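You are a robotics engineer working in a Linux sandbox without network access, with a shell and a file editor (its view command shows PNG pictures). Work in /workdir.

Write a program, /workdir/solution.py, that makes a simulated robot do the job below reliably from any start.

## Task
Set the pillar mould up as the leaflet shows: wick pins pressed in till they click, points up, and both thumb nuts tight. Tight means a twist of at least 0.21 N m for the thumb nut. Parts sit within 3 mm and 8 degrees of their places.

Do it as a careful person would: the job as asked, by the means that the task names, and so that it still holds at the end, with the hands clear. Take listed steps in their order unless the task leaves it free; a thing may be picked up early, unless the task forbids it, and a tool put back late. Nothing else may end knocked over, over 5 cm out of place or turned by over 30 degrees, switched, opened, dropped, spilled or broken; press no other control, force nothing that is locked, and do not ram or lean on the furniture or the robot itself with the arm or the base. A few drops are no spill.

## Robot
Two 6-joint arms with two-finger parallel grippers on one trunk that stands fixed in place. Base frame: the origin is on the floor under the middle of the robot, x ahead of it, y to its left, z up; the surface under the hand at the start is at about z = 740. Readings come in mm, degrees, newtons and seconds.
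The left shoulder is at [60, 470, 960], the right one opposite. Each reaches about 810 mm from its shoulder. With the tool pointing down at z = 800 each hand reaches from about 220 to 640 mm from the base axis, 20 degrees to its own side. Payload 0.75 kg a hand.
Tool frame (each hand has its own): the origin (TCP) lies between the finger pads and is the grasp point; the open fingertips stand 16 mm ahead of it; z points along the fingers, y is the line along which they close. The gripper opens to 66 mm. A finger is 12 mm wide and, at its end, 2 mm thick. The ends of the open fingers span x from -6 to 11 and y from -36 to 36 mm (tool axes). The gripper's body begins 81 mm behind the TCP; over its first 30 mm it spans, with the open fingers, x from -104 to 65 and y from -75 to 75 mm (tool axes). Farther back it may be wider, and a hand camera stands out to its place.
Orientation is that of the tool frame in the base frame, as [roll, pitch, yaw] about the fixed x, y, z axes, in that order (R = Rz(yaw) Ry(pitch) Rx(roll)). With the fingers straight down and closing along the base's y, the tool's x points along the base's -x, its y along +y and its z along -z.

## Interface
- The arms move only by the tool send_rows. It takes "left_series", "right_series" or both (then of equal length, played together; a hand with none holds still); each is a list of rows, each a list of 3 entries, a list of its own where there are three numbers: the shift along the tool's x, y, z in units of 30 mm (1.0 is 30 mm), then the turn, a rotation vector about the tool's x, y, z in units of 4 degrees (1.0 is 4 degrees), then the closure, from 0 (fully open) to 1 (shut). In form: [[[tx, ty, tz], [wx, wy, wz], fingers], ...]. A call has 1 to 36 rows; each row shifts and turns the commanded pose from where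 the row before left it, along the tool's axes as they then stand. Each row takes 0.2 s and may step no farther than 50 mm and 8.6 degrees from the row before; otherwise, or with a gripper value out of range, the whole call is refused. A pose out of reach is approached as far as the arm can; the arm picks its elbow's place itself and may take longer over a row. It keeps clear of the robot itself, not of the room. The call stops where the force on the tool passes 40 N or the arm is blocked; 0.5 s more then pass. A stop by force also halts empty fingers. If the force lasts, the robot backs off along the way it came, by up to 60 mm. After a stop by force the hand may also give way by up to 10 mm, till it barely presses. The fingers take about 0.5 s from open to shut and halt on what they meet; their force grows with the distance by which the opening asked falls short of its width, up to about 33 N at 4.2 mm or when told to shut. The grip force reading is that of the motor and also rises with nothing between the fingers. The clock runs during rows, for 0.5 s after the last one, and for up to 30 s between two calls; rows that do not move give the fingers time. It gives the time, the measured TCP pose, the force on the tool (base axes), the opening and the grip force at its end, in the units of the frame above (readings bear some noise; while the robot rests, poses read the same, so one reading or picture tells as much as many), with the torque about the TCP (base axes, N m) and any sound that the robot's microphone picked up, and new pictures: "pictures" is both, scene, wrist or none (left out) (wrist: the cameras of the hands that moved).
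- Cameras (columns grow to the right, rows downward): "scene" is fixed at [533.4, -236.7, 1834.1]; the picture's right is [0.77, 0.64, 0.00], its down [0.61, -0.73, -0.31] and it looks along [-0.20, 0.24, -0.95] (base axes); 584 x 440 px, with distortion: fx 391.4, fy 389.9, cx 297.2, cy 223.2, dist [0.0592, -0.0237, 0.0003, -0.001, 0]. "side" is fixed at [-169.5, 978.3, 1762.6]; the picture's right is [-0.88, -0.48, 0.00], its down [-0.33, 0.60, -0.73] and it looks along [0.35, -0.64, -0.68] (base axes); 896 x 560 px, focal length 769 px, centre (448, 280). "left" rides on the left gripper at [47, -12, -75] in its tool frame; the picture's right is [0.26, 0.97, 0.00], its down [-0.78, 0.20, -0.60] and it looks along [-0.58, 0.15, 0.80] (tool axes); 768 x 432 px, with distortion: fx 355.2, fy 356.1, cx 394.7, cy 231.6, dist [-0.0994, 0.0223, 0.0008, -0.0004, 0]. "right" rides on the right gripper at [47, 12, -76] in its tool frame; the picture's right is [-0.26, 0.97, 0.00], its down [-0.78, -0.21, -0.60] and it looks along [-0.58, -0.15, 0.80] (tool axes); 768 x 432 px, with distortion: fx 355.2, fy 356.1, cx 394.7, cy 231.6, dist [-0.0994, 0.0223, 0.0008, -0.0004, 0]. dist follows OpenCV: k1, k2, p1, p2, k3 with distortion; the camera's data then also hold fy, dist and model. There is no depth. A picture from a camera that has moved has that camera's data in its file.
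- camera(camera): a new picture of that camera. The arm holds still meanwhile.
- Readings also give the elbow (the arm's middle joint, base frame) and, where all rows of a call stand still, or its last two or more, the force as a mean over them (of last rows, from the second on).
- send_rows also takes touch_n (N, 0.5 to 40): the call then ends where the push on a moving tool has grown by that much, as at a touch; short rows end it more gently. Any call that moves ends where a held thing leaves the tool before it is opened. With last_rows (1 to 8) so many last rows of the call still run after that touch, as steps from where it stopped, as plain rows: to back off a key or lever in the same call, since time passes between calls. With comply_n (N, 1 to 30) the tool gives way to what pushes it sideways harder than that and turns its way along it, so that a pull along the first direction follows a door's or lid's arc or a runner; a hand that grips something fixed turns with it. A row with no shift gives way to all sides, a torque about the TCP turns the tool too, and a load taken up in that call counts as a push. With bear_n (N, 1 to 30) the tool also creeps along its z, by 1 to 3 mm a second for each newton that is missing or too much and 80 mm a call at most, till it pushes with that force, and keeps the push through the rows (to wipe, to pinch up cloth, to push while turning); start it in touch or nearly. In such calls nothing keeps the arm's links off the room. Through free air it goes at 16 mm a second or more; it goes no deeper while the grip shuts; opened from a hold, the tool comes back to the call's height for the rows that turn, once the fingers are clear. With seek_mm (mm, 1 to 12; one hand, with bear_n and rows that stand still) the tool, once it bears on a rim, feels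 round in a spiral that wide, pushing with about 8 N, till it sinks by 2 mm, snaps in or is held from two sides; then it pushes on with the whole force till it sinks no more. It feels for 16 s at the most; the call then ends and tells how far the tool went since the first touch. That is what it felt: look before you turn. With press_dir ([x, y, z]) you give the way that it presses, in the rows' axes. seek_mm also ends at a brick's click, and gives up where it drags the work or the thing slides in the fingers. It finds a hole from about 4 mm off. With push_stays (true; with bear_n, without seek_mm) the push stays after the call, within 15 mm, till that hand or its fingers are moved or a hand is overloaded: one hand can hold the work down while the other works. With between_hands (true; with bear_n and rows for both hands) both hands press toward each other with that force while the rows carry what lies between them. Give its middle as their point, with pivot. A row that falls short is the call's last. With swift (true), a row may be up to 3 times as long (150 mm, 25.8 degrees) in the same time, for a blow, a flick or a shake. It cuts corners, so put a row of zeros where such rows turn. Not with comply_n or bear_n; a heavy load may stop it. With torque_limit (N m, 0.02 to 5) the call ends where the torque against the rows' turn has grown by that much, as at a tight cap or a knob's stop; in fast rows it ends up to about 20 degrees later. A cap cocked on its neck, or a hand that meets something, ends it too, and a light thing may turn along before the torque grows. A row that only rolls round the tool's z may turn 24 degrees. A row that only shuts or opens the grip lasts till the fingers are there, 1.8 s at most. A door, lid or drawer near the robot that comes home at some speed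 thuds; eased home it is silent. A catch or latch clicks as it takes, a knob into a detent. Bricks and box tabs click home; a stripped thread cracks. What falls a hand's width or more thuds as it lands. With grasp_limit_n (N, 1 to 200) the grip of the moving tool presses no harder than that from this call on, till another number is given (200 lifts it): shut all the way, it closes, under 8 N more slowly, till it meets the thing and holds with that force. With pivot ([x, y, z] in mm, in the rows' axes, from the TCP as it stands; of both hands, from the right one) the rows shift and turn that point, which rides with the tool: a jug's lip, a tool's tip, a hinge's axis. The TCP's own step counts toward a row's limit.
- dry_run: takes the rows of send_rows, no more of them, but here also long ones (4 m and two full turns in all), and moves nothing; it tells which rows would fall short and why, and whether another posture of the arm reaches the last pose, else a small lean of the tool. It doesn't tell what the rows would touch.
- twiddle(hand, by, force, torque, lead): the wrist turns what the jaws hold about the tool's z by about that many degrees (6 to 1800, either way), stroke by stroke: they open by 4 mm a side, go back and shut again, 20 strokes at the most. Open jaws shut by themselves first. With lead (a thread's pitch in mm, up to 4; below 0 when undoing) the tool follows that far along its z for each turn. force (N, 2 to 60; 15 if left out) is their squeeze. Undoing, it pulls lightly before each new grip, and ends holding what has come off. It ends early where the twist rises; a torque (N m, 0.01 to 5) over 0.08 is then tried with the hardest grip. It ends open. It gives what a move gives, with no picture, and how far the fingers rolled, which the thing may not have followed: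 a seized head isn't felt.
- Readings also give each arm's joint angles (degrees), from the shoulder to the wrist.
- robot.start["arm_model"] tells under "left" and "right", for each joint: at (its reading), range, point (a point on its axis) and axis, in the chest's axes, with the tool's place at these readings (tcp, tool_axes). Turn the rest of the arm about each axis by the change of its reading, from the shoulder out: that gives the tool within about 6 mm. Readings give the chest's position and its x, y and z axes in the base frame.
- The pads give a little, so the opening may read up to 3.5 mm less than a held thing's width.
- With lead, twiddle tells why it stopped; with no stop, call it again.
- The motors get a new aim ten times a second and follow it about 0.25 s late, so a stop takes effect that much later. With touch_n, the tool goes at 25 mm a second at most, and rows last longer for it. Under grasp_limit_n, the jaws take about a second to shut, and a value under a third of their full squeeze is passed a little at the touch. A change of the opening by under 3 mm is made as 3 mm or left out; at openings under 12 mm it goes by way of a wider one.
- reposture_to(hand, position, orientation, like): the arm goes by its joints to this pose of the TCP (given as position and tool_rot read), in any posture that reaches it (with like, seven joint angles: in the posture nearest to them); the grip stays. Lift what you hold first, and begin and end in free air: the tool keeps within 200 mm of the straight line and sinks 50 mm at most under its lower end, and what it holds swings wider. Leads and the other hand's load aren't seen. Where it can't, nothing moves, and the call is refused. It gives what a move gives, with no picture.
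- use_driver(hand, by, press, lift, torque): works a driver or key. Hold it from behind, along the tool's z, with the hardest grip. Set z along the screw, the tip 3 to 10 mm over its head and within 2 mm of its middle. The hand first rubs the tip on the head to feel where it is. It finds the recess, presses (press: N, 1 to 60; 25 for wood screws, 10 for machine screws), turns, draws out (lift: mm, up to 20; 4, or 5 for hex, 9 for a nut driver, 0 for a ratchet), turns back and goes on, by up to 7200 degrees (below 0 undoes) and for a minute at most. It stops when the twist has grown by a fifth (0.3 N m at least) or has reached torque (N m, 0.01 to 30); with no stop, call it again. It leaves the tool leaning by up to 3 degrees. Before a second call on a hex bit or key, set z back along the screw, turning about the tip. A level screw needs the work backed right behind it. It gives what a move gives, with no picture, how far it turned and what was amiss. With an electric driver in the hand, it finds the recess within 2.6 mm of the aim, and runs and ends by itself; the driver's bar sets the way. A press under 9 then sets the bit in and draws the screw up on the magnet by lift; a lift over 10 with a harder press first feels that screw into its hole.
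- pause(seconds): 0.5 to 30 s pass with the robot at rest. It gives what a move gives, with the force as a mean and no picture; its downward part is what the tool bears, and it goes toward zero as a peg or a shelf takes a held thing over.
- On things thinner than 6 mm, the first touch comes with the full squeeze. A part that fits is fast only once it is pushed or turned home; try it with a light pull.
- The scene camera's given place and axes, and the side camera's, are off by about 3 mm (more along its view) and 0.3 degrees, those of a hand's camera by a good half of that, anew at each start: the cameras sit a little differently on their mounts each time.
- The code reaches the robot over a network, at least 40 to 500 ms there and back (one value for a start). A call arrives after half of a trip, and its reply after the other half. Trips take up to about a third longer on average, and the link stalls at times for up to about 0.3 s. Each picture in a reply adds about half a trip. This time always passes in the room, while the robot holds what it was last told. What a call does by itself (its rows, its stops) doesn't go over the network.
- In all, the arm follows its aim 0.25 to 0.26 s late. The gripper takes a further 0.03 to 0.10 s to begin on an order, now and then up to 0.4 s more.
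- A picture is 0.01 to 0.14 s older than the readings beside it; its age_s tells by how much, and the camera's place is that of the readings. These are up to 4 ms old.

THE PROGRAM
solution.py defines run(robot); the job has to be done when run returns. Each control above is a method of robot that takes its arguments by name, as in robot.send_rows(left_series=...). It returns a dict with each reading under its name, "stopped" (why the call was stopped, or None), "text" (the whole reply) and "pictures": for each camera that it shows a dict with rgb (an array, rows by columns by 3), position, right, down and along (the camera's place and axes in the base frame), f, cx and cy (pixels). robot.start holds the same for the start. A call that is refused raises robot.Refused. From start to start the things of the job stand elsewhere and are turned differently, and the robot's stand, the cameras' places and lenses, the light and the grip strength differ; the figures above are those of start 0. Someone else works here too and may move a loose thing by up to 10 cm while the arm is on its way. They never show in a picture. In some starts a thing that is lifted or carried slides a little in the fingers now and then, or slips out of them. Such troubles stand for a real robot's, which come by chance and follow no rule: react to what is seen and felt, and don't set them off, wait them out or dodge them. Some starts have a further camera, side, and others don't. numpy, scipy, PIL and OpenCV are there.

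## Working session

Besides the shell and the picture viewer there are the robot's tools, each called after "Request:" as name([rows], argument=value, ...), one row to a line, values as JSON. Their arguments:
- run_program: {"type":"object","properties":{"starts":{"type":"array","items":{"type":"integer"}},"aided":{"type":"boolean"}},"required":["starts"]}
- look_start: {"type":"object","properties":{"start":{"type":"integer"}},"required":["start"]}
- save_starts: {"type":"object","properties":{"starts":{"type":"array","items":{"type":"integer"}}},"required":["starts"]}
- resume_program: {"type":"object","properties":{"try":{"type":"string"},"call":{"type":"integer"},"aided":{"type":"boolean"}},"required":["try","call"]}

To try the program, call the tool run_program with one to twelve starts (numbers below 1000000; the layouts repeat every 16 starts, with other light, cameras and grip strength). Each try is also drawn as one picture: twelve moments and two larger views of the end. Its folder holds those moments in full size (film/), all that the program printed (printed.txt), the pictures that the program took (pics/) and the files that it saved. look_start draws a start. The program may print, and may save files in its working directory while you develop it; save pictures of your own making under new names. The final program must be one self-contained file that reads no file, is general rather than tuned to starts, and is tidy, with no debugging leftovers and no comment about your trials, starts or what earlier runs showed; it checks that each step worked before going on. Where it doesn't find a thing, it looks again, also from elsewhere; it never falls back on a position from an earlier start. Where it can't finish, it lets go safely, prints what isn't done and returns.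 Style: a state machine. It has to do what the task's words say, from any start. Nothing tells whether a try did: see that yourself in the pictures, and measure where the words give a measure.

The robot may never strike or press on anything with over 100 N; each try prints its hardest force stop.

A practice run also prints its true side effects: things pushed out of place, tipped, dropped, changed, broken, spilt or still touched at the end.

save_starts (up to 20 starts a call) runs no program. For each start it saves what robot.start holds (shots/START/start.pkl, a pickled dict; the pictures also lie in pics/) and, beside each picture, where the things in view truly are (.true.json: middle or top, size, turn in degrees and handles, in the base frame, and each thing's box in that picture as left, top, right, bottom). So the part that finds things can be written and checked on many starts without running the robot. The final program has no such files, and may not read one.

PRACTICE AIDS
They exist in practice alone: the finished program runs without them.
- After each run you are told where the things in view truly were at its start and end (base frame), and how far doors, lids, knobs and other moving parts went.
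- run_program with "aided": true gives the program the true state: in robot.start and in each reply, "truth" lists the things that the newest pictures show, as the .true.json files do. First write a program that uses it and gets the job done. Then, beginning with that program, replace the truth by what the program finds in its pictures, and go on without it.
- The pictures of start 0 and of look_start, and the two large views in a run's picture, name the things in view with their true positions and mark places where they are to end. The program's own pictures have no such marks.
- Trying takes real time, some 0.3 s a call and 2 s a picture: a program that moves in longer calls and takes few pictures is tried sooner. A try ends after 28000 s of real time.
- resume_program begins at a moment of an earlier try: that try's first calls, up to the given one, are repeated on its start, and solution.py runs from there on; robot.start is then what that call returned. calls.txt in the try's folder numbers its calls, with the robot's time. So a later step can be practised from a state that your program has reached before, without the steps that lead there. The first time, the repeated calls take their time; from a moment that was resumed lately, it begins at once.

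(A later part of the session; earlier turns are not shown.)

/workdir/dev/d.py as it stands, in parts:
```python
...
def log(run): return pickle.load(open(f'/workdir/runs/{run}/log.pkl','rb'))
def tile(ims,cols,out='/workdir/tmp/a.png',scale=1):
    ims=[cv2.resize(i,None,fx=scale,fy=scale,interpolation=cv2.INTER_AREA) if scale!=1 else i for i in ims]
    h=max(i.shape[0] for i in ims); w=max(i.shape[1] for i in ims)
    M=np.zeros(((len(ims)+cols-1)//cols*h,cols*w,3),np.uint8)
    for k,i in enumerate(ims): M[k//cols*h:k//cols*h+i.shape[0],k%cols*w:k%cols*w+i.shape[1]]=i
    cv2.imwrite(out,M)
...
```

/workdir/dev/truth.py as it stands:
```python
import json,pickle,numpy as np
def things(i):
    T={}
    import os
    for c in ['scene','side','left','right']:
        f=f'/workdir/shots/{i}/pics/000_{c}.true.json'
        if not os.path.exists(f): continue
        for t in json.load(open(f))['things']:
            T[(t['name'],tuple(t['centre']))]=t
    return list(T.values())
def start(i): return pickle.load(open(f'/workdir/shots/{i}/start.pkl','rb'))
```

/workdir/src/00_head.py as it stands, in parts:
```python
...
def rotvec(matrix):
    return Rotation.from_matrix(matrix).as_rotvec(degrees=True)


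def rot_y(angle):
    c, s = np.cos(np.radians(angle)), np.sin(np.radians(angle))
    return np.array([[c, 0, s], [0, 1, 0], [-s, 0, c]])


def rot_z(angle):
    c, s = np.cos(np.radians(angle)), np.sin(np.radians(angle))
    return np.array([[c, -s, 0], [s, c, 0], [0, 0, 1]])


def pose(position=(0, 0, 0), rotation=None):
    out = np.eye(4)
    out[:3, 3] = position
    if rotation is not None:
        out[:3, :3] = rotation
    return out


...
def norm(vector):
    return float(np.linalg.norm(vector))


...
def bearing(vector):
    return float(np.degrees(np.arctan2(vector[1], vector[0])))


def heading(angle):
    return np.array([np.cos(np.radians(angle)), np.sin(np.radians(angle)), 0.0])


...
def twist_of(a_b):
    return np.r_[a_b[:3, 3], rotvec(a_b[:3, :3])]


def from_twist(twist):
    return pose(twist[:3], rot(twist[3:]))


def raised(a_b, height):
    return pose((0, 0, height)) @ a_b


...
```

```bash
cd /workdir && cat > src/30_arm.py <<'EOF'


# ---------------------------------------------------------------- one arm

DOWN = np.diag([-1.0, 1.0, -1.0])
UPPER_ARM, FOREARM, HAND = np.array([59.55, 0.0, 300.0]), 300.0, 199.7
JOINT_RANGE = np.array([[-170, 170], [-95, 68], [36, 165], [-165, 165], [8, 122], [-168, 168]])
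JOINT_PLAY = np.array([[-0.05, 0.2], [-0.5, 1.55], [-0.57, 0.4], [-0.35, -0.1], [0.0, 0.42], [-0.25, 0.3]])
JOINT_STIFFNESS = np.radians([130.0, 130.0, 245.0, 40.0, 40.0, 20.0])
FULL_OPENING = 66.0


class Trouble(Exception):
    """A step did not work."""


class Arm:
    """Drives one arm. Friction lets each joint rest anywhere in a band about its aim; the aims make up for that."""

    def __init__(self, robot, side):
        self.robot, self.side = robot, side
        self.mirror = 1 if side == "right" else -1
        self.shoulder = np.array([60.0, -470.0 * self.mirror, 960.0])
        self.offsets = np.zeros(6)
        self.play = JOINT_PLAY.copy()
        self.closure = 0.0
        self.read(robot.start)
        self.aim = self.joints.copy()

    def links(self, joints):
        """The elbow, the wrist and the tool's pose."""
        turn = rot_z(self.mirror * joints[0]) @ rot_y(joints[1])
        elbow = self.shoulder + turn @ UPPER_ARM
        turn = turn @ rot_y(joints[2])
        wrist = elbow + FOREARM * turn[:, 2]
        turn = turn @ rot_z(self.mirror * joints[3]) @ rot_y(joints[4]) @ rot_z(self.mirror * joints[5])
        return elbow, wrist, pose(wrist + HAND * turn[:, 2], turn)

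    def forward(self, joints):
        return self.links(joints)[2]

    def inverse(self, tool):
        """Joint angles for a pose; the elbow comes out straight where the pose is too far."""
        wrist = tool[:3, 3] - HAND * tool[:3, 2] - self.shoulder
        upper, crank = norm(UPPER_ARM), np.arctan2(UPPER_ARM[0], UPPER_ARM[2])
        bend = np.arccos(np.clip((wrist @ wrist - upper ** 2 - FOREARM ** 2) / (2 * upper * FOREARM), -1, 1))
        lean = np.arctan2(norm(wrist[:2]), wrist[2]) - np.arctan2(FOREARM * np.sin(bend), upper + FOREARM * np.cos(bend))
        rest = (rot_z(bearing(wrist)) @ rot_y(np.degrees(lean + bend))).T @ tool[:3, :3]
        return np.array([self.mirror * bearing(wrist), np.degrees(lean - crank), np.degrees(bend + crank),
                         self.mirror * bearing(rest[:2, 2]), np.degrees(np.arccos(np.clip(rest[2, 2], -1, 1))),
                         self.mirror * bearing((-rest[2, 0], rest[2, 1]))])

    def solve(self, tool):
        return self.inverse(tool) - self.offsets

    def reaches(self, tool, margin=0.0):
        joints = self.solve(tool)
        return bool(np.all((joints > JOINT_RANGE[:, 0] + margin * np.array([1, 1, 2, 1, 1, 1]))
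                           & (joints < JOINT_RANGE[:, 1] - margin)))

    def jacobian(self, joints):
        """Shift (mm) and turn (degrees) of the tool for a degree of each joint."""
        here = self.forward(joints)
        moved = [self.forward(joints + 0.01 * step) for step in np.eye(6)]
        return np.array([np.r_[there[:3, 3] - here[:3, 3], rotvec(there[:3, :3] @ here[:3, :3].T)] for there in moved]).T / 0.01

    @property
    def tool(self):
        return self.forward(self.joints + self.offsets)

    def read(self, reply):
        turn = Rotation.from_euler("xyz", reply[self.side + "_tool_rot"], degrees=True).as_matrix()
        self.joints = self.inverse(pose(reply[self.side + "_position"], turn))
        self.opening = reply[self.side + "_gripper_width"]
        self.reply = reply

    def send(self, aims, **options):
        """Runs through joint aims, a row or more for each. Tells whether all were run."""
        rows, last = [], self.forward(self.aim)
        for aim in aims:
            goal = self.forward(aim)
            twist = twist_of(inv(last) @ goal)
            count = int(max(norm(twist[:3]) / 48, norm(twist[3:]) / 8.4)) + 1
            for step in range(count):
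                shift = rot(-twist[3:] * step / count) @ twist[:3] / count
                rows.append([(shift / 30).tolist(), (twist[3:] / count / 4).tolist(), self.closure])
            last = goal
        self.aim = np.array(aims[-1])
        for first in range(0, len(rows), 36):
            self.read(self.robot.send_rows(**{self.side + "_series": rows[first:first + 36]}, **options))
            if self.reply["stopped"] or "out of reach" in self.reply["text"]:
                self.aim = self.joints.copy()
                return False
        return True

    def follow(self, path, learn=True, **options):
        """Moves the joints along a path, taking up each joint's play before it has to turn."""
        start, last = self.joints.copy(), self.joints
        lag = np.clip(self.joints - self.aim, self.play[:, 0], self.play[:, 1])
        aims, way = [], np.zeros(6)
        for joints in path:
            way = np.where(np.abs(joints - last) > 0.01, np.sign(joints - last), way)
            lag, before = np.select([way > 0, way < 0], self.play.T, lag), lag
            if not aims and np.abs(lag - before).max() > 0.3:
                aims.append(last - 0.9 * lag - 0.1 * before)
            aims.append(joints - lag)
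            last = joints
        done = self.send(aims + aims[-1:], **options)
        if done and learn:
            miss = (self.joints - self.aim - lag) * (way != 0)
            far = np.abs(self.joints - start).max() > 4
            self.play += miss[:, None] * np.where(np.c_[way > 0, way < 0], 1.0, 1.0 if far else 0.3)
        return done

    def glide(self, goal, step=15.0, **options):
        """Moves the tool along a straight line."""
        start = self.tool
        twist = twist_of(inv(start) @ goal)
        count = int(max(norm(twist[:3]) / step, norm(twist[3:]) / 6)) + 1
        return self.follow([self.solve(start @ from_twist(twist * (k + 1) / count)) for k in range(count)], **options)

    def grip(self, opening):
        self.closure = float(np.clip(1 - opening / FULL_OPENING, 0, 1))
        self.send([self.aim] * 2)
EOF
cat > build.py <<'EOF'
import glob,sys
s=''.join(open(f).read() for f in sorted(glob.glob('/workdir/src/*.py')))
for f in sys.argv[1:]: s+='\n\n'+open('/workdir/dev/'+f+'.py').read()
open('/workdir/solution.py','w').write(s); compile(s,'solution.py','exec'); print(len(s.splitlines()),'lines')
EOF
cat > dev/x_servo.py <<'EOF'
import pickle
def run(robot):
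    rng=np.random.default_rng(0); L=[]
    A=Arm(robot,'left')
    for n in range(16):
        az=rng.uniform(-20,50); r=rng.uniform(330,570); z=rng.uniform(880,930)
        g=pose(A.shoulder*(1,1,0)+r*heading(az)+(0,0,z),rot_z(az)@rot_y(-rng.uniform(0,12))@rot_z(rng.uniform(-90,90))@DOWN)
        for stage,goal in enumerate((raised(g,30),g,pose(rng.normal(0,1.5,3))@g)):
            for k in range(1 if stage==0 else 5):
                q0=A.joints.copy(); c0=A.aim.copy(); pl=A.play.copy()
                A.glide(goal,30 if stage==0 else 10)
                L.append(dict(n=n,stage=stage,k=k,q0=q0,c0=c0,q=A.joints.copy(),c=A.aim.copy(),goal=A.solve(goal),play=pl,err=np.r_[A.tool[:3,3]-goal[:3,3],rotvec(A.tool[:3,:3]@goal[:3,:3].T)],r={k:v for k,v in A.reply.items() if k not in('pictures','truth')}))
    pickle.dump(L,open('log.pkl','wb'))
EOF
python3 build.py x_servo
```

```text
496 lines
```

Request:
run_program(starts=[7], aided=true)

```text
start 7: the program ran to its end; ended at 257 s after 176 calls; force stops 0; side effects: none; picture: runs/009_start7/film.png
truly, at the start (base frame, mm): mould base middle [363.0, -176.0, 809.0], turned -12.0 degrees; square mould tube middle [275.0, -4.0, 782.0], turned 62.0 degrees; round mould tube middle [248.0, 365.0, 782.0], turned -74.0 degrees; hexagonal mould tube middle [467.0, -5.0, 782.0], turned -89.0 degrees; bridge bar middle [396.0, -424.0, 771.0], turned -75.0 degrees; washer middle [293.0, -367.0, 764.0], turned -75.0 degrees; washer middle [307.0, -420.0, 764.0], turned -75.0 degrees; wick pin middle [392.0, 224.0, 803.0], turned -109.0 degrees; wick pin middle [375.0, 177.0, 803.0], turned -109.0 degrees; wick pin middle [359.0, 130.0, 803.0], turned -109.0 degrees; thumb nut middle [320.0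, -472.0, 770.0], turned -75.0 degrees; thumb nut middle [334.0, -524.0, 770.0], turned -75.0 degrees; pin block middle [377.0, 177.0, 757.0], turned -109.0 degrees; parts board middle [352.0, -436.0, 753.0], turned -75.0 degrees; leaflet middle [702.0, -116.0, 873.0], turned -105.0 degrees
truly, at the end (base frame, mm): mould base middle [363.0, -176.0, 809.0], turned -12.0 degrees; square mould tube middle [275.0, -4.0, 782.0], turned 62.0 degrees; round mould tube middle [248.0, 365.0, 782.0], turned -74.0 degrees; hexagonal mould tube middle [467.0, -5.0, 782.0], turned -89.0 degrees; bridge bar middle [396.0, -424.0, 771.0], turned -75.0 degrees; washer middle [293.0, -367.0, 764.0], turned -75.0 degrees; washer middle [307.0, -420.0, 764.0], turned -75.0 degrees; wick pin middle [392.0, 224.0, 803.0], turned -109.0 degrees; wick pin middle [375.0, 177.0, 803.0], turned -109.0 degrees; wick pin middle [359.0, 130.0, 803.0], turned -109.0 degrees; thumb nut middle [320.0, -472.0, 770.0], turned -75.0 degrees; thumb nut middle [334.0, -524.0, 770.0], turned -75.0 degrees; parts board middle [352.0, -436.0, 753.0], turned -75.0 degrees; pin block middle [377.0, 177.0, 757.0], turned -109.0 degrees
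```

```bash
cd /workdir/dev && cat > t.py <<'EOF'
from d import *
L=log(sys.argv[1])
for n in range(16):
    print(n,' '.join(('| ' if l['k']==0 else '')+'%.1f/%.1f'%(norm(l['err'][:2]),l['err'][2]) for l in L if l['n']==n))
for l in L[22:44]:
    print(l['stage'],l['k'],'want',l['goal']-l['q0'],'got',l['q']-l['q0'],'e',l['q']-l['c'])
print(L[-1]['play'].T)
EOF
python3 t.py 009_start7
```

```text
0 | 3.2/-5.8 | 0.4/-0.5 0.7/0.6 0.4/0.5 0.4/0.4 0.2/-0.3 | 1.0/-1.7 1.1/0.4 0.8/1.3 1.3/-0.1 0.9/0.5
1 | 2.1/-0.1 | 0.9/2.1 0.7/-3.4 0.5/-3.7 0.6/-3.3 2.0/-2.8 | 2.1/3.5 1.5/1.8 1.4/2.1 0.6/-0.5 1.7/-1.0
2 | 1.4/-0.8 | 1.5/-0.2 0.8/-1.7 0.5/-1.6 0.5/1.7 0.3/0.6 | 1.1/0.1 1.4/-1.3 1.3/0.3 1.0/0.6 0.7/0.3
3 | 2.6/5.9 | 1.7/-2.3 0.1/0.2 0.4/1.0 0.8/-0.1 0.6/0.6 | 0.6/-0.1 0.5/-0.6 1.0/-0.0 1.0/0.4 0.8/0.5
4 | 0.7/4.7 | 1.3/-0.5 0.8/-1.5 1.4/-1.6 0.8/0.3 0.4/0.6 | 1.0/1.3 1.2/0.9 0.7/-1.3 1.1/-0.4 0.2/1.1
5 | 2.0/-1.7 | 1.8/-1.6 0.3/2.7 0.9/-0.1 0.4/-1.5 1.1/-0.8 | 0.3/-0.7 0.2/0.7 0.7/-0.6 0.1/-0.3 0.2/0.5
6 | 0.9/5.7 | 0.9/2.4 1.2/-0.7 1.0/-1.7 0.4/-0.9 0.6/-1.4 | 0.2/-0.9 0.1/0.4 0.3/0.5 2.0/-4.6 0.6/-0.7
7 | 1.3/-2.7 | 3.1/2.6 1.0/-2.5 1.2/-2.3 2.8/-1.9 2.0/0.9 | 0.9/0.7 0.9/0.0 1.8/1.1 1.9/-1.1 1.4/-1.1
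8 | 2.4/5.6 | 1.0/0.2 1.4/-1.8 1.2/0.5 0.3/-0.4 0.3/-0.8 | 1.4/1.6 0.9/0.3 0.9/-1.8 0.2/-0.8 0.1/0.5
9 | 0.9/-2.9 | 1.0/0.2 0.3/-1.8 0.4/-1.4 0.7/2.2 0.7/1.9 | 0.3/-0.1 1.3/-2.6 0.4/0.1 0.9/0.1 0.2/0.5
10 | 1.5/0.4 | 0.5/-0.8 0.5/0.5 0.7/-1.8 0.6/0.4 0.2/-0.1 | 1.5/-0.5 0.4/0.6 0.5/-0.0 0.5/-0.1 0.6/-1.7
11 | 1.7/9.4 | 0.9/1.3 0.6/-2.1 0.6/-0.7 0.8/0.6 0.8/0.9 | 0.9/-0.5 0.2/-0.6 0.5/-0.9 1.7/0.0 0.2/1.3
12 | 0.4/-1.4 | 0.8/2.1 0.3/-3.1 1.4/-0.9 0.9/-0.3 0.6/0.5 | 1.3/-1.2 2.7/-1.6 0.4/0.6 1.2/0.7 0.9/-0.6
13 | 0.9/3.4 | 2.0/1.9 1.6/-0.9 1.1/-2.5 1.6/-2.0 2.9/-2.0 | 1.1/0.8 0.6/0.2 1.0/0.2 0.9/0.4 0.7/0.2
14 | 136.8/-23.0 | 131.2/15.7 127.1/24.8 123.1/33.0 119.3/42.1 116.3/50.5 | 114.0/57.9 111.3/66.0 107.5/74.2 104.9/82.6 99.5/90.1
15 | 1.5/7.1 | 2.1/0.9 0.5/-0.8 0.2/-0.4 0.3/0.2 0.5/1.1 | 0.7/-0.0 0.5/-0.0 1.1/-0.0 1.1/-1.9 0.8/0.6
0 0 want [ -22.45  -24.65   41.12   -0.    -21.77 -149.33] got [ -22.6   -24.4    40.9     0.31  -21.86 -149.88] e [-0.43  2.73 -0.18  1.79  0.09 -0.98]
1 0 want [ 0.16  1.84  3.07 -0.31 -4.84  0.56] got [ 0.35  1.83  3.13 -0.35 -4.83  0.47] e [-0.5   0.53 -0.12  1.92  0.1  -1.42]
1 1 want [-0.2   0.02 -0.06  0.04 -0.01  0.09] got [-0.08  0.22 -0.04 -0.02 -0.18  0.23] e [-0.12  0.73  0.18  1.69 -0.07 -1.28]
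1 2 want [-0.12 -0.2  -0.03  0.06  0.17 -0.14] got [-0.12 -0.01 -0.01 -0.09  0.13 -0.08] e [-0.12  2.96  0.2   1.53 -0.24 -0.96]
1 3 want [ 0.   -0.19 -0.02  0.15  0.04 -0.06] got [-0.21 -0.46  0.08  0.57  0.04 -0.54] e [-0.33  2.69  0.29  1.95 -0.23 -1.44]
1 4 want [ 0.21  0.28 -0.1  -0.41 -0.    0.48] got [ 0.22  0.21 -0.13 -0.47  0.15  0.51] e [-0.45  0.64  0.26  1.92 -0.08 -1.37]
2 0 want [ 0.26  0.18 -0.27  0.03  0.03  0.25] got [ 0.29  0.02 -0.03 -0.04  0.01  0.4 ] e [-0.42  0.47  0.51  1.87 -0.26 -1.21]
2 1 want [-0.03  0.16 -0.24  0.06  0.02 -0.16] got [-0.09  0.19 -0.02  0.01  0.03  0.1 ] e [-0.17  0.5   0.72  1.82 -0.24 -1.12]
2 2 want [ 0.06 -0.02 -0.22  0.05 -0.01 -0.26] got [-0.   -0.01 -0.29 -0.03 -0.2  -0.19] e [-0.5   2.64  0.65  1.73 -0.27 -1.05]
2 3 want [ 0.06 -0.02  0.07  0.09  0.19 -0.07] got [ 0.08 -0.03 -0.02 -0.01  0.05  0.09] e [-0.48  2.64 -0.06  1.63 -0.44 -0.89]
2 4 want [-0.02  0.01  0.09  0.1   0.14 -0.16] got [-0.07 -0.11  0.24  0.02 -0.03 -0.08] e [-0.23  2.52  0.08  1.56 -0.6  -0.81]
0 0 want [ 17.13 -14.9    9.56   0.1   -1.22 117.94] got [ 16.72 -15.87   9.76   0.37  -1.1  117.22] e [-0.9   1.66  0.28  2.07 -0.49 -1.76]
1 0 want [ 0.41  3.    3.18 -0.26 -5.52  0.72] got [ 0.57  3.43  3.02 -0.11 -5.51  0.69] e [-0.75 -0.05  0.12  2.23 -0.23 -1.8 ]
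1 1 want [-0.16 -0.42  0.16 -0.16 -0.01  0.03] got [-0.18 -0.39  0.06 -0.11  0.11  0.36] e [-0.5   2.12  0.02  2.27 -0.11 -1.47]
1 2 want [ 0.02 -0.03  0.1  -0.04 -0.13 -0.32] got [ 0.01 -0.2   0.15 -0.16 -0.2  -0.13] e [-0.76  1.94  0.08  2.16 -0.18 -1.27]
1 3 want [ 0.01  0.17 -0.05  0.11  0.07 -0.2 ] got [ 0.14  0.22 -0.14  0.06  0.27 -0.26] e [-0.63 -0.04  0.61  1.91 -0.26 -1.34]
1 4 want [-0.13 -0.05  0.08  0.05 -0.2   0.06] got [-0.14 -0.16  0.1   0.17 -0.04  0.06] e [-0.52  1.84  0.07  2.02  0.03 -1.44]
2 0 want [ 0.24  0.09  0.09 -0.17 -0.23  0.26] got [ 0.26  0.16  0.02 -0.08 -0.26  0.1 ] e [-0.74 -0.01  0.    2.27 -0.   -1.6 ]
2 1 want [-0.02 -0.07  0.06 -0.09  0.03  0.16] got [ 0.01 -0.07  0.2  -0.08 -0.07 -0.04] e [-0.47  1.86  0.14  2.28 -0.33 -1.8 ]
2 2 want [-0.04  0.   -0.13 -0.01  0.1   0.2 ] got [-0.04 -0.01 -0.12 -0.29  0.25  0.52] e [-0.48  1.85  0.65  2.   -0.19 -1.48]
2 3 want [ 0.01  0.02 -0.01  0.28 -0.14 -0.32] got [-0.1  -0.04 -0.01  0.23 -0.06 -0.23] e [-0.59 -0.07  0.66  2.    0.09 -1.27]
2 4 want [ 0.11  0.06 -0.01  0.05 -0.08 -0.08] got [ 0.03  0.01  0.    0.11 -0.29 -0.26] e [-0.81 -0.12  0.67  2.06 -0.12 -1.44]
[[ 0.08 -1.44  0.09 -0.53 -0.27 -0.31]
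 [ 0.43  0.48  0.8  -0.16 -0.1  -0.01]]
```

```bash
cd /workdir/dev && cat > t.py <<'EOF'
from d import *
L=log(sys.argv[1])
q=lambda l: np.delete(np.array(l['r']['left_joint angles']),2)
D=np.array([l['q']-q(l) for l in L]); print(D.mean(0),D.std(0), np.diff(D,axis=0).std(0)/1.414)
for l in L[::11]: print(l['n'],'q',q(l),'e',l['q']-l['c'], l['r']['t'])
print(L[154]['r']['text'][:600]); print(L[154]['goal'],L[154]['q0'],L[154]['c'])
for l in L[1:11]: print(q(l),l['q'],l['c'],l['r']['left_position'],l['r']['left_tool_rot'])
EOF
python3 t.py 009_start7; head -c 1500 ../runs/009_start7/calls.txt
```

```text
[ 0.   -0.01  0.02  0.   -0.04  0.04] [0.03 0.04 0.07 0.05 0.07 0.06] [0.03 0.04 0.07 0.04 0.06 0.05]
0 q [-25.1  13.  103.3   2.   64.1  54.7] e [-0.26  0.04  0.87  1.56 -0.48 -1.27] 5.4
1 q [-18.1  45.   41.   -0.3  94.   64.8] e [-0.59 -0.21  1.21  1.66 -0.5  -0.79] 20.6
2 q [-40.6  20.3  88.8   0.3  65.8 -85.5] e [-0.43  2.73 -0.18  1.79  0.09 -0.98] 38.4
3 q [-23.5   6.3 101.4   0.3  60.   32.6] e [-0.9   1.66  0.28  2.07 -0.49 -1.76] 54.9
4 q [10.8 28.  72.9 -0.8 74.9 -1.7] e [-0.58 -0.75  0.82  1.26 -0.25 -0.5 ] 70.9
5 q [-20.4  10.8 100.    0.7  65.3 -20.5] e [-0.41  2.09 -0.15  1.68 -0.3  -1.22] 86.2
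6 q [14.5 34.3 59.5 -0.8 82.9 69. ] e [-0.38 -0.6   0.77  0.99 -0.29 -0.6 ] 102.2
7 q [-11.6  35.7  63.9   0.4  80.2 -17.2] e [-0.18 -0.24  0.98  1.53 -0.65 -0.32] 118.0
8 q [ -0.8  21.9  86.5  -0.2  59.5 -24.3] e [-0.38  1.98 -0.37  1.36  0.18 -0.42] 132.3
9 q [-10.8  41.1  51.8  -0.4  82.2  22. ] e [-0.16 -0.23  1.08  1.31 -0.51 -0.62] 148.6
10 q [-33.3  14.9  94.6   0.6  60.8 -15.8] e [-0.33  2.34  0.01  1.82 -0.08 -0.72] 163.2
11 q [ 12.1  21.5  79.4  -0.7  66.5 -86.4] e [-0.44 -0.76  0.87  1.19 -0.32 -0.27] 180.7
12 q [ 9.5 37.6 54.6  0.1 78.2 -3.7] e [-0.18 -0.35  0.37  1.17  0.21 -0.67] 197.5
13 q [  1.3  15.6  94.2   0.5  58.7 -83.4] e [-0.22  1.5   0.02  1.47 -0.1  -0.98] 212.8
14 q [ -11.6    6.3  109.1    3.1   57.5 -175.1] e [0. 0. 0. 0. 0. 0.] 228.5
15 q [ -3.3  10.9  94.5  -1.9  66.8 -42.5] e [ 0.35 -1.67  1.   -0.5  -0.28 -0.1 ] 244.8
t: 228.5
left_position: [441.5, 538.7, 924.9]
left_tool_rot: [176.6, -6.7, 18.3]
left_wrist_force: [12.9, 2.3, -2.0]
left_wrist_torque: [-0.03, -0.2, 0.06]
left_gripper_width: 66.0
left_finger_force: 0.1
left_joint angles: [-11.6, 6.3, 0.0, 109.1, 3.1, 57.5, -175.1]
left_elbow: [150.2, 487.8, 1252.1]
left hand out of reach, approached as far as the arm can: row 14 (row 14: joint 6 at its end (1 is at the shoulder); short by 6.0 mm and 3.0 degrees)
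right_position: [339.3, -309.5, 1078.3]
right_tool_rot: [-179.8, -0.4, -179.9]
right_wrist_force: [1.1, -0.4, 1.3]
right_wrist_torque: [0.01, 0.0, 0
[-30.35  -4.41 117.42  -0.    60.84  77.24] [  1.83  18.05  97.26  -0.29  53.12 -82.19] [ -11.54    6.29  109.12    3.07   57.57 -174.93]
[-24.7  15.  105.6   0.2  59.   56.7] [-24.63  14.98 105.73   0.16  58.9   56.79] [-24.07  15.06 105.53  -1.81  59.33  58.21] [418.7, 633.9, 881.5] [-179.6, 0.1, -98.5]
[-24.6  15.2 105.1   0.2  59.7  56. ] [-24.59  15.22 105.12   0.16  59.63  56.13] [-24.04  15.17 104.26  -1.97  60.12  57.26] [419.6, 634.0, 882.6] [-179.9, -0.1, -99.2]
[-24.6  15.  105.5  -0.2  59.3  56.3] [-24.55  15.01 105.46  -0.23  59.28  56.36] [-24.04  13.09 105.32  -2.13  59.6   57.88] [418.7, 634.6, 882.5] [-179.9, 0.3, -99.2]
[-24.6  15.1 105.4   0.   59.3  56.3] [-24.58  15.07 105.39  -0.06  59.26  56.35] [-24.29  15.08 104.56  -1.7   59.59  57.91] [419.2, 634.5, 882.4] [-179.8, 0.2, -99.1]
[-24.6  15.1 105.4   0.1  59.3  56.7] [-24.6   15.09 105.51   0.03  59.17  56.78] [-24.3   15.1  105.3   -1.63  59.77  57.94] [418.8, 634.2, 881.7] [-179.8, 0.1, -98.6]
[-24.7  15.3 105.1   0.   59.6  56.2] [-24.7   15.36 105.09  -0.06  59.64  56.24] [-24.52  15.19 104.14  -1.89  60.23  57.19] [419.0, 635.3, 881.8] [179.9, 0.0, -99.1]
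[-25.1  15.3 104.8   0.2  60.   55.6] [-25.04  15.21 104.86   0.16  59.91  55.78] [-24.64  13.2  104.05  -1.64  60.22  57.11] [418.9, 637.1, 883.9] [-179.9, -0.1, -99.1]
[-25.   15.1 104.8   0.2  60.1  55.7] [-24.99  15.12 104.79   0.16  60.06  55.83] [-24.23  13.17 104.8   -1.87  59.98  57.42] [419.0, 636.8, 884.8] [-179.9, -0.1, -99.1]
[-24.6  15.1 105.2   0.1  59.3  56.2] [-24.61  15.08 105.16  -0.03  59.26  56.4 ] [-24.05  15.01 105.    -2.03  59.54  57.75] [420.4, 635.2, 883.4] [-179.6, 0.3, -99.0]
[-24.7  15.2 104.8   0.1  60.   56.2] [-24.71  15.16 104.9    0.06  59.85  56.26] [-24.42  15.11 104.2   -1.84  60.2   57.52] [419.7, 635.3, 884.0] [-179.9, 0.0, -99.0]
1 5.4 s send_rows
2 7.1 s send_rows
3 8.3 s send_rows
4 9.6 s send_rows
5 10.8 s send_rows
6 12.1 s send_rows
7 13.3 s send_rows
8 14.6 s send_rows
9 15.8 s send_rows
10 17.1 s send_rows
11 18.3 s send_rows
12 20.6 s send_rows
13 22.2 s send_rows
14 23.3 s send_rows
15 24.6 s send_rows
16 25.6 s send_rows
17 26.9 s send_rows
18 27.9 s send_rows
19 29.1 s send_rows
20 30.4 s send_rows
21 31.6 s send_rows
22 32.9 s send_rows
23 38.4 s send_rows
24 40.0 s send_rows
25 41.1 s send_rows
26 42.3 s send_rows
27 43.4 s send_rows
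28 44.6 s send_rows
29 45.7 s send_rows
30 46.9 s send_rows
31 48.2 s send_rows
32 49.4 s send_rows
33 50.7 s send_rows
34 54.9 s send_rows
35 56.8 s send_rows
36 58.0 s send_rows
37 59.1 s send_rows
38 60.3 s send_rows
39 61.6 s send_rows
40 62.8 s send_rows
41 64.1 s send_rows
42 65.3 s send_rows
43 66.6 s send_rows
44 67.6 s send_rows
45 70.9 s send_rows
46 72.7 s send_rows
47 74.0 s send_rows
48 75.0 s send_rows
49 76.1 s send_rows
50 77.3 s send_rows
51 78.6 s send_rows
52 79.8 s send_rows
53 81.1 s send_rows
54 82.3 s send_rows
55 83.4 s send_rows
56 86.2 s send_rows
57 87.9 s send_rows
58 89.2 s send_rows
59 90.4 s send_rows
60 91.5 s send_rows
61 92.7 s send_rows
62 94.0 s send_rows
63 95.2 s send_rows
64 96.5 s send_rows
65 97.7 s send_rows
66 99.0 s send_rows
67 102.2 s send_rows
68 104.1 s send_rows
69 105.3 s send_rows
70 106.6 s send_rows
71 107.8 s send_rows
72 109.1 s send_rows
73 110.3 s send_rows
74 111.4 s send_rows
75 112.4 s send_rows
76 1
```

```bash
cd /workdir && cat > dev/x_servo.py <<'EOF'
import pickle
def run(robot):
    rng=np.random.default_rng(0); L=[]
    A=Arm(robot,'left')
    def rec(tag): L.append(dict(tag=tag,q=A.joints.copy(),c=A.aim.copy(),T=A.tool,C=A.forward(A.aim),r={k:v for k,v in A.reply.items() if k not in('pictures','truth')}))
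    rec('start')
    for k in range(3): A.send([A.aim]); rec('start')
    q=A.solve(pose((450,470,1000),DOWN))
    A.send(list(np.linspace(A.aim,q,12))); rec('start')
    d=np.array([1,1,-1,1,1,1.])
    for k in range(24): A.send([A.aim+0.7*d]); rec('step')
    for k in range(16): A.send([A.aim]); rec('zero')
    for k in range(16): A.send([A.aim+0.05*d]); rec('tiny')
    for k in range(16): A.send([A.aim-0.7*d*j/4 for j in (1,2,3,4,4,4)]); rec('multi')
    for k in range(8): A.read(robot.pause(seconds=1)); rec('pause')
    for k in range(16): A.send([A.aim-0.7*d],touch_n=30); rec('touch')
    for k in range(10): A.grip(20+30*(k%2)); rec('grip')
    pickle.dump(L,open('log.pkl','wb'))
EOF
python3 build.py x_servo; cat > dev/t.py <<'EOF'
from d import *
L=log(sys.argv[1])
for tag in dict.fromkeys(l['tag'] for l in L):
    M=[l for l in L if l['tag']==tag]; E=np.array([l['q']-l['c'] for l in M]); C=np.array([np.r_[l['T'][:3,3]-l['C'][:3,3],rotvec(l['T'][:3,:3]@l['C'][:3,:3].T)] for l in M])
    print(tag,'joint sd',E[3:].std(0),'cart sd',C[3:].std(0),'diff',np.diff(C[3:],axis=0).std(0)/1.414)
    if tag in('start','zero','tiny','grip'):
        for e,c in list(zip(E,C))[:9]: print('   ',e,c)
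EOF
```

```text
501 lines
```

Request:
run_program(starts=[7], aided=true)

```text
start 7: the program ran to its end; ended at 126 s after 110 calls; force stops 0; side effects: none; picture: runs/010_start7/film.png
truly, at the start (base frame, mm): mould base middle [363.0, -176.0, 809.0], turned -12.0 degrees; square mould tube middle [275.0, -4.0, 782.0], turned 62.0 degrees; round mould tube middle [248.0, 365.0, 782.0], turned -74.0 degrees; hexagonal mould tube middle [467.0, -5.0, 782.0], turned -89.0 degrees; bridge bar middle [396.0, -424.0, 771.0], turned -75.0 degrees; washer middle [293.0, -367.0, 764.0], turned -75.0 degrees; washer middle [307.0, -420.0, 764.0], turned -75.0 degrees; wick pin middle [392.0, 224.0, 803.0], turned -109.0 degrees; wick pin middle [375.0, 177.0, 803.0], turned -109.0 degrees; wick pin middle [359.0, 130.0, 803.0], turned -109.0 degrees; thumb nut middle [320.0, -472.0, 770.0], turned -75.0 degrees; thumb nut middle [334.0, -524.0, 770.0], turned -75.0 degrees; pin block middle [377.0, 177.0, 757.0], turned -109.0 degrees; parts board middle [352.0, -436.0, 753.0], turned -75.0 degrees; leaflet middle [702.0, -116.0, 873.0], turned -105.0 degrees
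truly, at the end (base frame, mm): mould base middle [363.0, -176.0, 809.0], turned -12.0 degrees; square mould tube middle [275.0, -4.0, 782.0], turned 62.0 degrees; round mould tube middle [248.0, 365.0, 782.0], turned -74.0 degrees; hexagonal mould tube middle [467.0, -5.0, 782.0], turned -89.0 degrees; bridge bar middle [396.0, -424.0, 771.0], turned -75.0 degrees; washer middle [293.0, -367.0, 764.0], turned -75.0 degrees; washer middle [307.0, -420.0, 764.0], turned -75.0 degrees; wick pin middle [392.0, 224.0, 803.0], turned -109.0 degrees; wick pin middle [375.0, 177.0, 803.0], turned -109.0 degrees; wick pin middle [359.0, 130.0, 803.0], turned -109.0 degrees; thumb nut middle [320.0, -472.0, 770.0], turned -75.0 degrees; thumb nut middle [334.0, -524.0, 770.0], turned -75.0 degrees; parts board middle [352.0, -436.0, 753.0], turned -75.0 degrees; pin block middle [377.0, 177.0, 757.0], turned -109.0 degrees
```

```bash
cd /workdir/dev && python3 t.py 010_start7
```

```text
start joint sd [0.21 0.72 0.01 0.62 0.04 0.34] cart sd [0.65 0.6  4.8  0.6  0.75 0.04] diff [0. 0. 0. 0. 0. 0.]
    [0. 0. 0. 0. 0. 0.] [0. 0. 0. 0. 0. 0.]
    [ 0.03  0.07 -0.16 -0.14  0.12  0.  ] [ 0.2  0.1  0.1  0.1 -0.1 -0. ]
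    [ 0.03  0.08 -0.19 -0.14  0.14  0.  ] [ 0.2  0.1  0.2  0.1 -0.1 -0. ]
    [ 0.03  0.08 -0.19 -0.14  0.14  0.  ] [ 0.2  0.1  0.2  0.1 -0.1 -0. ]
    [-0.39  1.52 -0.18  1.1   0.07 -0.68] [ 1.5  -1.1  -9.4  -1.1   1.4  -0.09]
step joint sd [0.09 0.12 0.13 0.17 0.12 0.15] cart sd [0.52 0.39 1.05 0.09 0.09 0.12] diff [0.26 0.33 0.38 0.07 0.09 0.11]
zero joint sd [0.02 0.1  0.12 0.06 0.11 0.02] cart sd [0.15 0.32 0.08 0.05 0.09 0.04] diff [0.05 0.08 0.06 0.02 0.05 0.02]
    [-0.51 -0.96  0.76  0.48 -0.36 -0.62] [-0.96  2.44  3.84 -0.81 -0.51  0.13]
    [-0.5  -0.94  0.71  0.48 -0.33 -0.61] [-0.86  2.34  3.94 -0.81 -0.51  0.13]
    [-0.47 -0.89  0.61  0.46 -0.27 -0.66] [-0.76  2.14  4.04 -0.81 -0.51  0.03]
    [-0.48 -0.87  0.57  0.46 -0.24 -0.65] [-0.66  2.14  4.14 -0.81 -0.51  0.03]
    [-0.47 -0.85  0.53  0.47 -0.23 -0.64] [-0.56  2.04  4.14 -0.81 -0.51  0.03]
    [-0.46 -0.84  0.5   0.47 -0.21 -0.62] [-0.56  1.94  4.24 -0.81 -0.51  0.03]
    [-0.42 -0.77  0.44  0.51 -0.14 -0.56] [-0.66  1.54  4.04 -0.8  -0.41  0.03]
    [-0.41 -0.62  0.28  0.54  0.09 -0.59] [-0.76  1.44  3.94 -0.8  -0.21 -0.07]
    [-0.4  -0.67  0.32  0.51  0.   -0.61] [-0.66  1.44  4.04 -0.8  -0.31 -0.07]
tiny joint sd [0.07 0.05 0.08 0.06 0.09 0.16] cart sd [0.28 0.35 0.37 0.11 0.05 0.1 ] diff [0.24 0.3  0.21 0.02 0.05 0.04]
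    [-0.47 -0.65  0.28  0.56 -0.06 -0.66] [-0.12  1.64  4.   -0.88 -0.38 -0.03]
    [-0.51 -0.69  0.33  0.51 -0.12 -0.7 ] [ 0.02  2.05  3.95 -0.86 -0.45 -0.02]
    [-0.5  -0.76  0.45  0.5  -0.13 -0.69] [-0.44  2.15  4.   -0.84 -0.42 -0.  ]
    [-0.48 -0.82  0.53  0.47 -0.23 -0.68] [-0.5   2.15  3.96 -0.82 -0.49  0.01]
    [-0.52 -0.86  0.57  0.42 -0.28 -0.72] [-0.35  2.55  4.01 -0.8  -0.56  0.02]
    [-0.51 -0.84  0.55  0.45 -0.28 -0.59] [-0.31  2.35  3.96 -0.78 -0.53  0.13]
    [-0.44 -0.92  0.63  0.43 -0.37 -0.52] [-0.56  1.95  4.12 -0.76 -0.6   0.14]
    [-0.36 -0.91  0.58  0.42 -0.3  -0.51] [-0.82  1.45  4.27 -0.74 -0.57  0.05]
    [-0.38 -0.94  0.62  0.37 -0.37 -0.54] [-0.67  1.75  4.22 -0.72 -0.64  0.06]
multi joint sd [0.1  0.09 0.12 0.12 0.1  0.18] cart sd [0.37 0.63 0.29 0.16 0.09 0.13] diff [0.33 0.5  0.3  0.14 0.09 0.11]
pause joint sd [0.02 0.05 0.04 0.01 0.03 0.02] cart sd [0.1  0.17 0.21 0.   0.04 0.  ] diff [0.03 0.08 0.04 0.   0.03 0.  ]
touch joint sd [0.1  0.05 0.07 0.16 0.07 0.17] cart sd [0.28 0.29 0.27 0.17 0.08 0.11] diff [0.28 0.21 0.25 0.11 0.06 0.12]
grip joint sd [0.01 0.03 0.03 0.   0.05 0.01] cart sd [0.12 0.05 0.28 0.   0.   0.  ] diff [0.08 0.04 0.07 0.   0.   0.  ]
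    [-0.77  1.06  0.21  1.61 -0.14 -1.15] [ 0.14 -0.29 -8.55 -1.6   1.07 -0.1 ]
    [-0.75  0.96  0.45  1.41 -0.39 -1.07] [-0.16  0.21 -9.05 -1.4   0.97 -0.08]
    [-0.75  0.93  0.44  1.41 -0.36 -1.07] [-0.26  0.21 -8.85 -1.4   0.97 -0.08]
    [-0.73  0.9   0.44  1.41 -0.33 -1.06] [-0.36  0.11 -8.65 -1.4   0.97 -0.08]
    [-0.75  0.88  0.41  1.41 -0.28 -1.08] [-0.46  0.21 -8.35 -1.4   0.97 -0.08]
    [-0.75  0.87  0.38  1.41 -0.24 -1.08] [-0.46  0.21 -8.15 -1.4   0.97 -0.08]
    [-0.75  0.85  0.41  1.41 -0.24 -1.08] [-0.56  0.21 -8.15 -1.4   0.97 -0.08]
    [-0.74  0.83  0.42  1.41 -0.23 -1.07] [-0.66  0.11 -8.05 -1.4   0.97 -0.08]
    [-0.74  0.8   0.41  1.41 -0.2  -1.07] [-0.76  0.11 -7.85 -1.4   0.97 -0.08]
```

```bash
cd /workdir/dev && cat > t.py <<'EOF'
from d import *
from truth import *
ims=[]
for i in range(32):
    s=start(i); p=s['pictures']['scene']
    if i<20: print(i,np.array(p['position']).round(),p['rgb'].shape,round(p['f']),np.array(s['pictures']['side']['position']).round(),np.array(s['left_position']).round(),np.array(s['right_position']).round())
    if i<16: ims.append(cv2.resize(p['rgb'][:,:,::-1],(480,360)))
tile(ims,4)
EOF
python3 t.py
```

```text
0 [ 533. -237. 1834.] (440, 584, 3) 391 [-170.  978. 1763.] [ 317.  274. 1087.] [352. -40. 960.]
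1 [ 203. -214. 1879.] (440, 584, 3) 498 [-144.  452. 2007.] [ 271.  105. 1070.] [ 409. -225.  998.]
2 [ 272.  -39. 1863.] (440, 584, 3) 529 [ 366. -637. 1624.] [389. 154. 962.] [ 338. -104.  994.]
3 [ 741. -136. 1793.] (440, 584, 3) 442 [ 233.  513. 1678.] [ 401.  274. 1003.] [ 350.  -52. 1010.]
4 [ 303.    7. 1829.] (440, 584, 3) 502 [ 441. -595. 1566.] [ 358.  319. 1059.] [353. -26. 960.]
5 [ 699.  -16. 1818.] (440, 584, 3) 445 [-221.  674. 1797.] [375. 184. 988.] [ 338. -105. 1009.]
6 [ 213. -474. 1834.] (440, 584, 3) 488 [-178.  409. 1978.] [352.  38. 981.] [ 417. -341. 1020.]
7 [ -17.  263. 2146.] (440, 584, 3) 592 [  54. 1246. 1972.] [354.  -4. 959.] [ 339. -310. 1078.]
8 [ 148.  -87. 1824.] (440, 584, 3) 503 [ 151.  816. 1423.] [ 355.  221. 1052.] [ 276.  -87. 1086.]
9 [ -91.  306. 2164.] (440, 584, 3) 592 [ 767. -394. 1686.] [ 409.  349. 1052.] [ 282.  -68. 1060.]
10 [  41. -113. 2148.] (440, 584, 3) 592 [ 171.  776. 1890.] [ 265.  118. 1072.] [ 334. -117.  999.]
11 [ 468.  -53. 1894.] (440, 584, 3) 444 [-228.  628. 1328.] [ 266.  116. 1083.] [ 336. -113. 1038.]
12 [ 296. -140. 1911.] (440, 584, 3) 484 [ 323. -757. 1621.] [ 340.  100. 1038.] [ 366. -202. 1013.]
13 [ 685. -385. 2168.] (440, 584, 3) 525 [ 253.  940. 1409.] [ 360.  212. 1050.] [ 345.  -82. 1029.]
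14 [ 445.  164. 1870.] (440, 584, 3) 460 [   8. -514. 1714.] [383. 168. 986.] [ 399. -243. 1037.]
15 [ 626.  528. 2151.] (440, 584, 3) 592 [-760.  871. 1908.] [406. 311. 987.] [349. -54. 961.]
16 [   4.  -74. 1853.] (440, 584, 3) 534 [ 607.  752. 1546.] [ 364.  337. 1041.] [351. -41. 960.]
17 [ 233.   58. 1881.] (440, 584, 3) 565 [ 758.  626. 1493.] [ 330.  130. 1018.] [ 264. -120. 1068.]
18 [ 170.  181. 1821.] (440, 584, 3) 501 [ 272. -543. 1685.] [ 320.  153. 1043.] [ 267. -113. 1083.]
19 [ 202. -222. 1796.] (440, 584, 3) 393 [ 428.  810. 1386.] [ 348.  232. 1028.] [347. -69. 961.]
```

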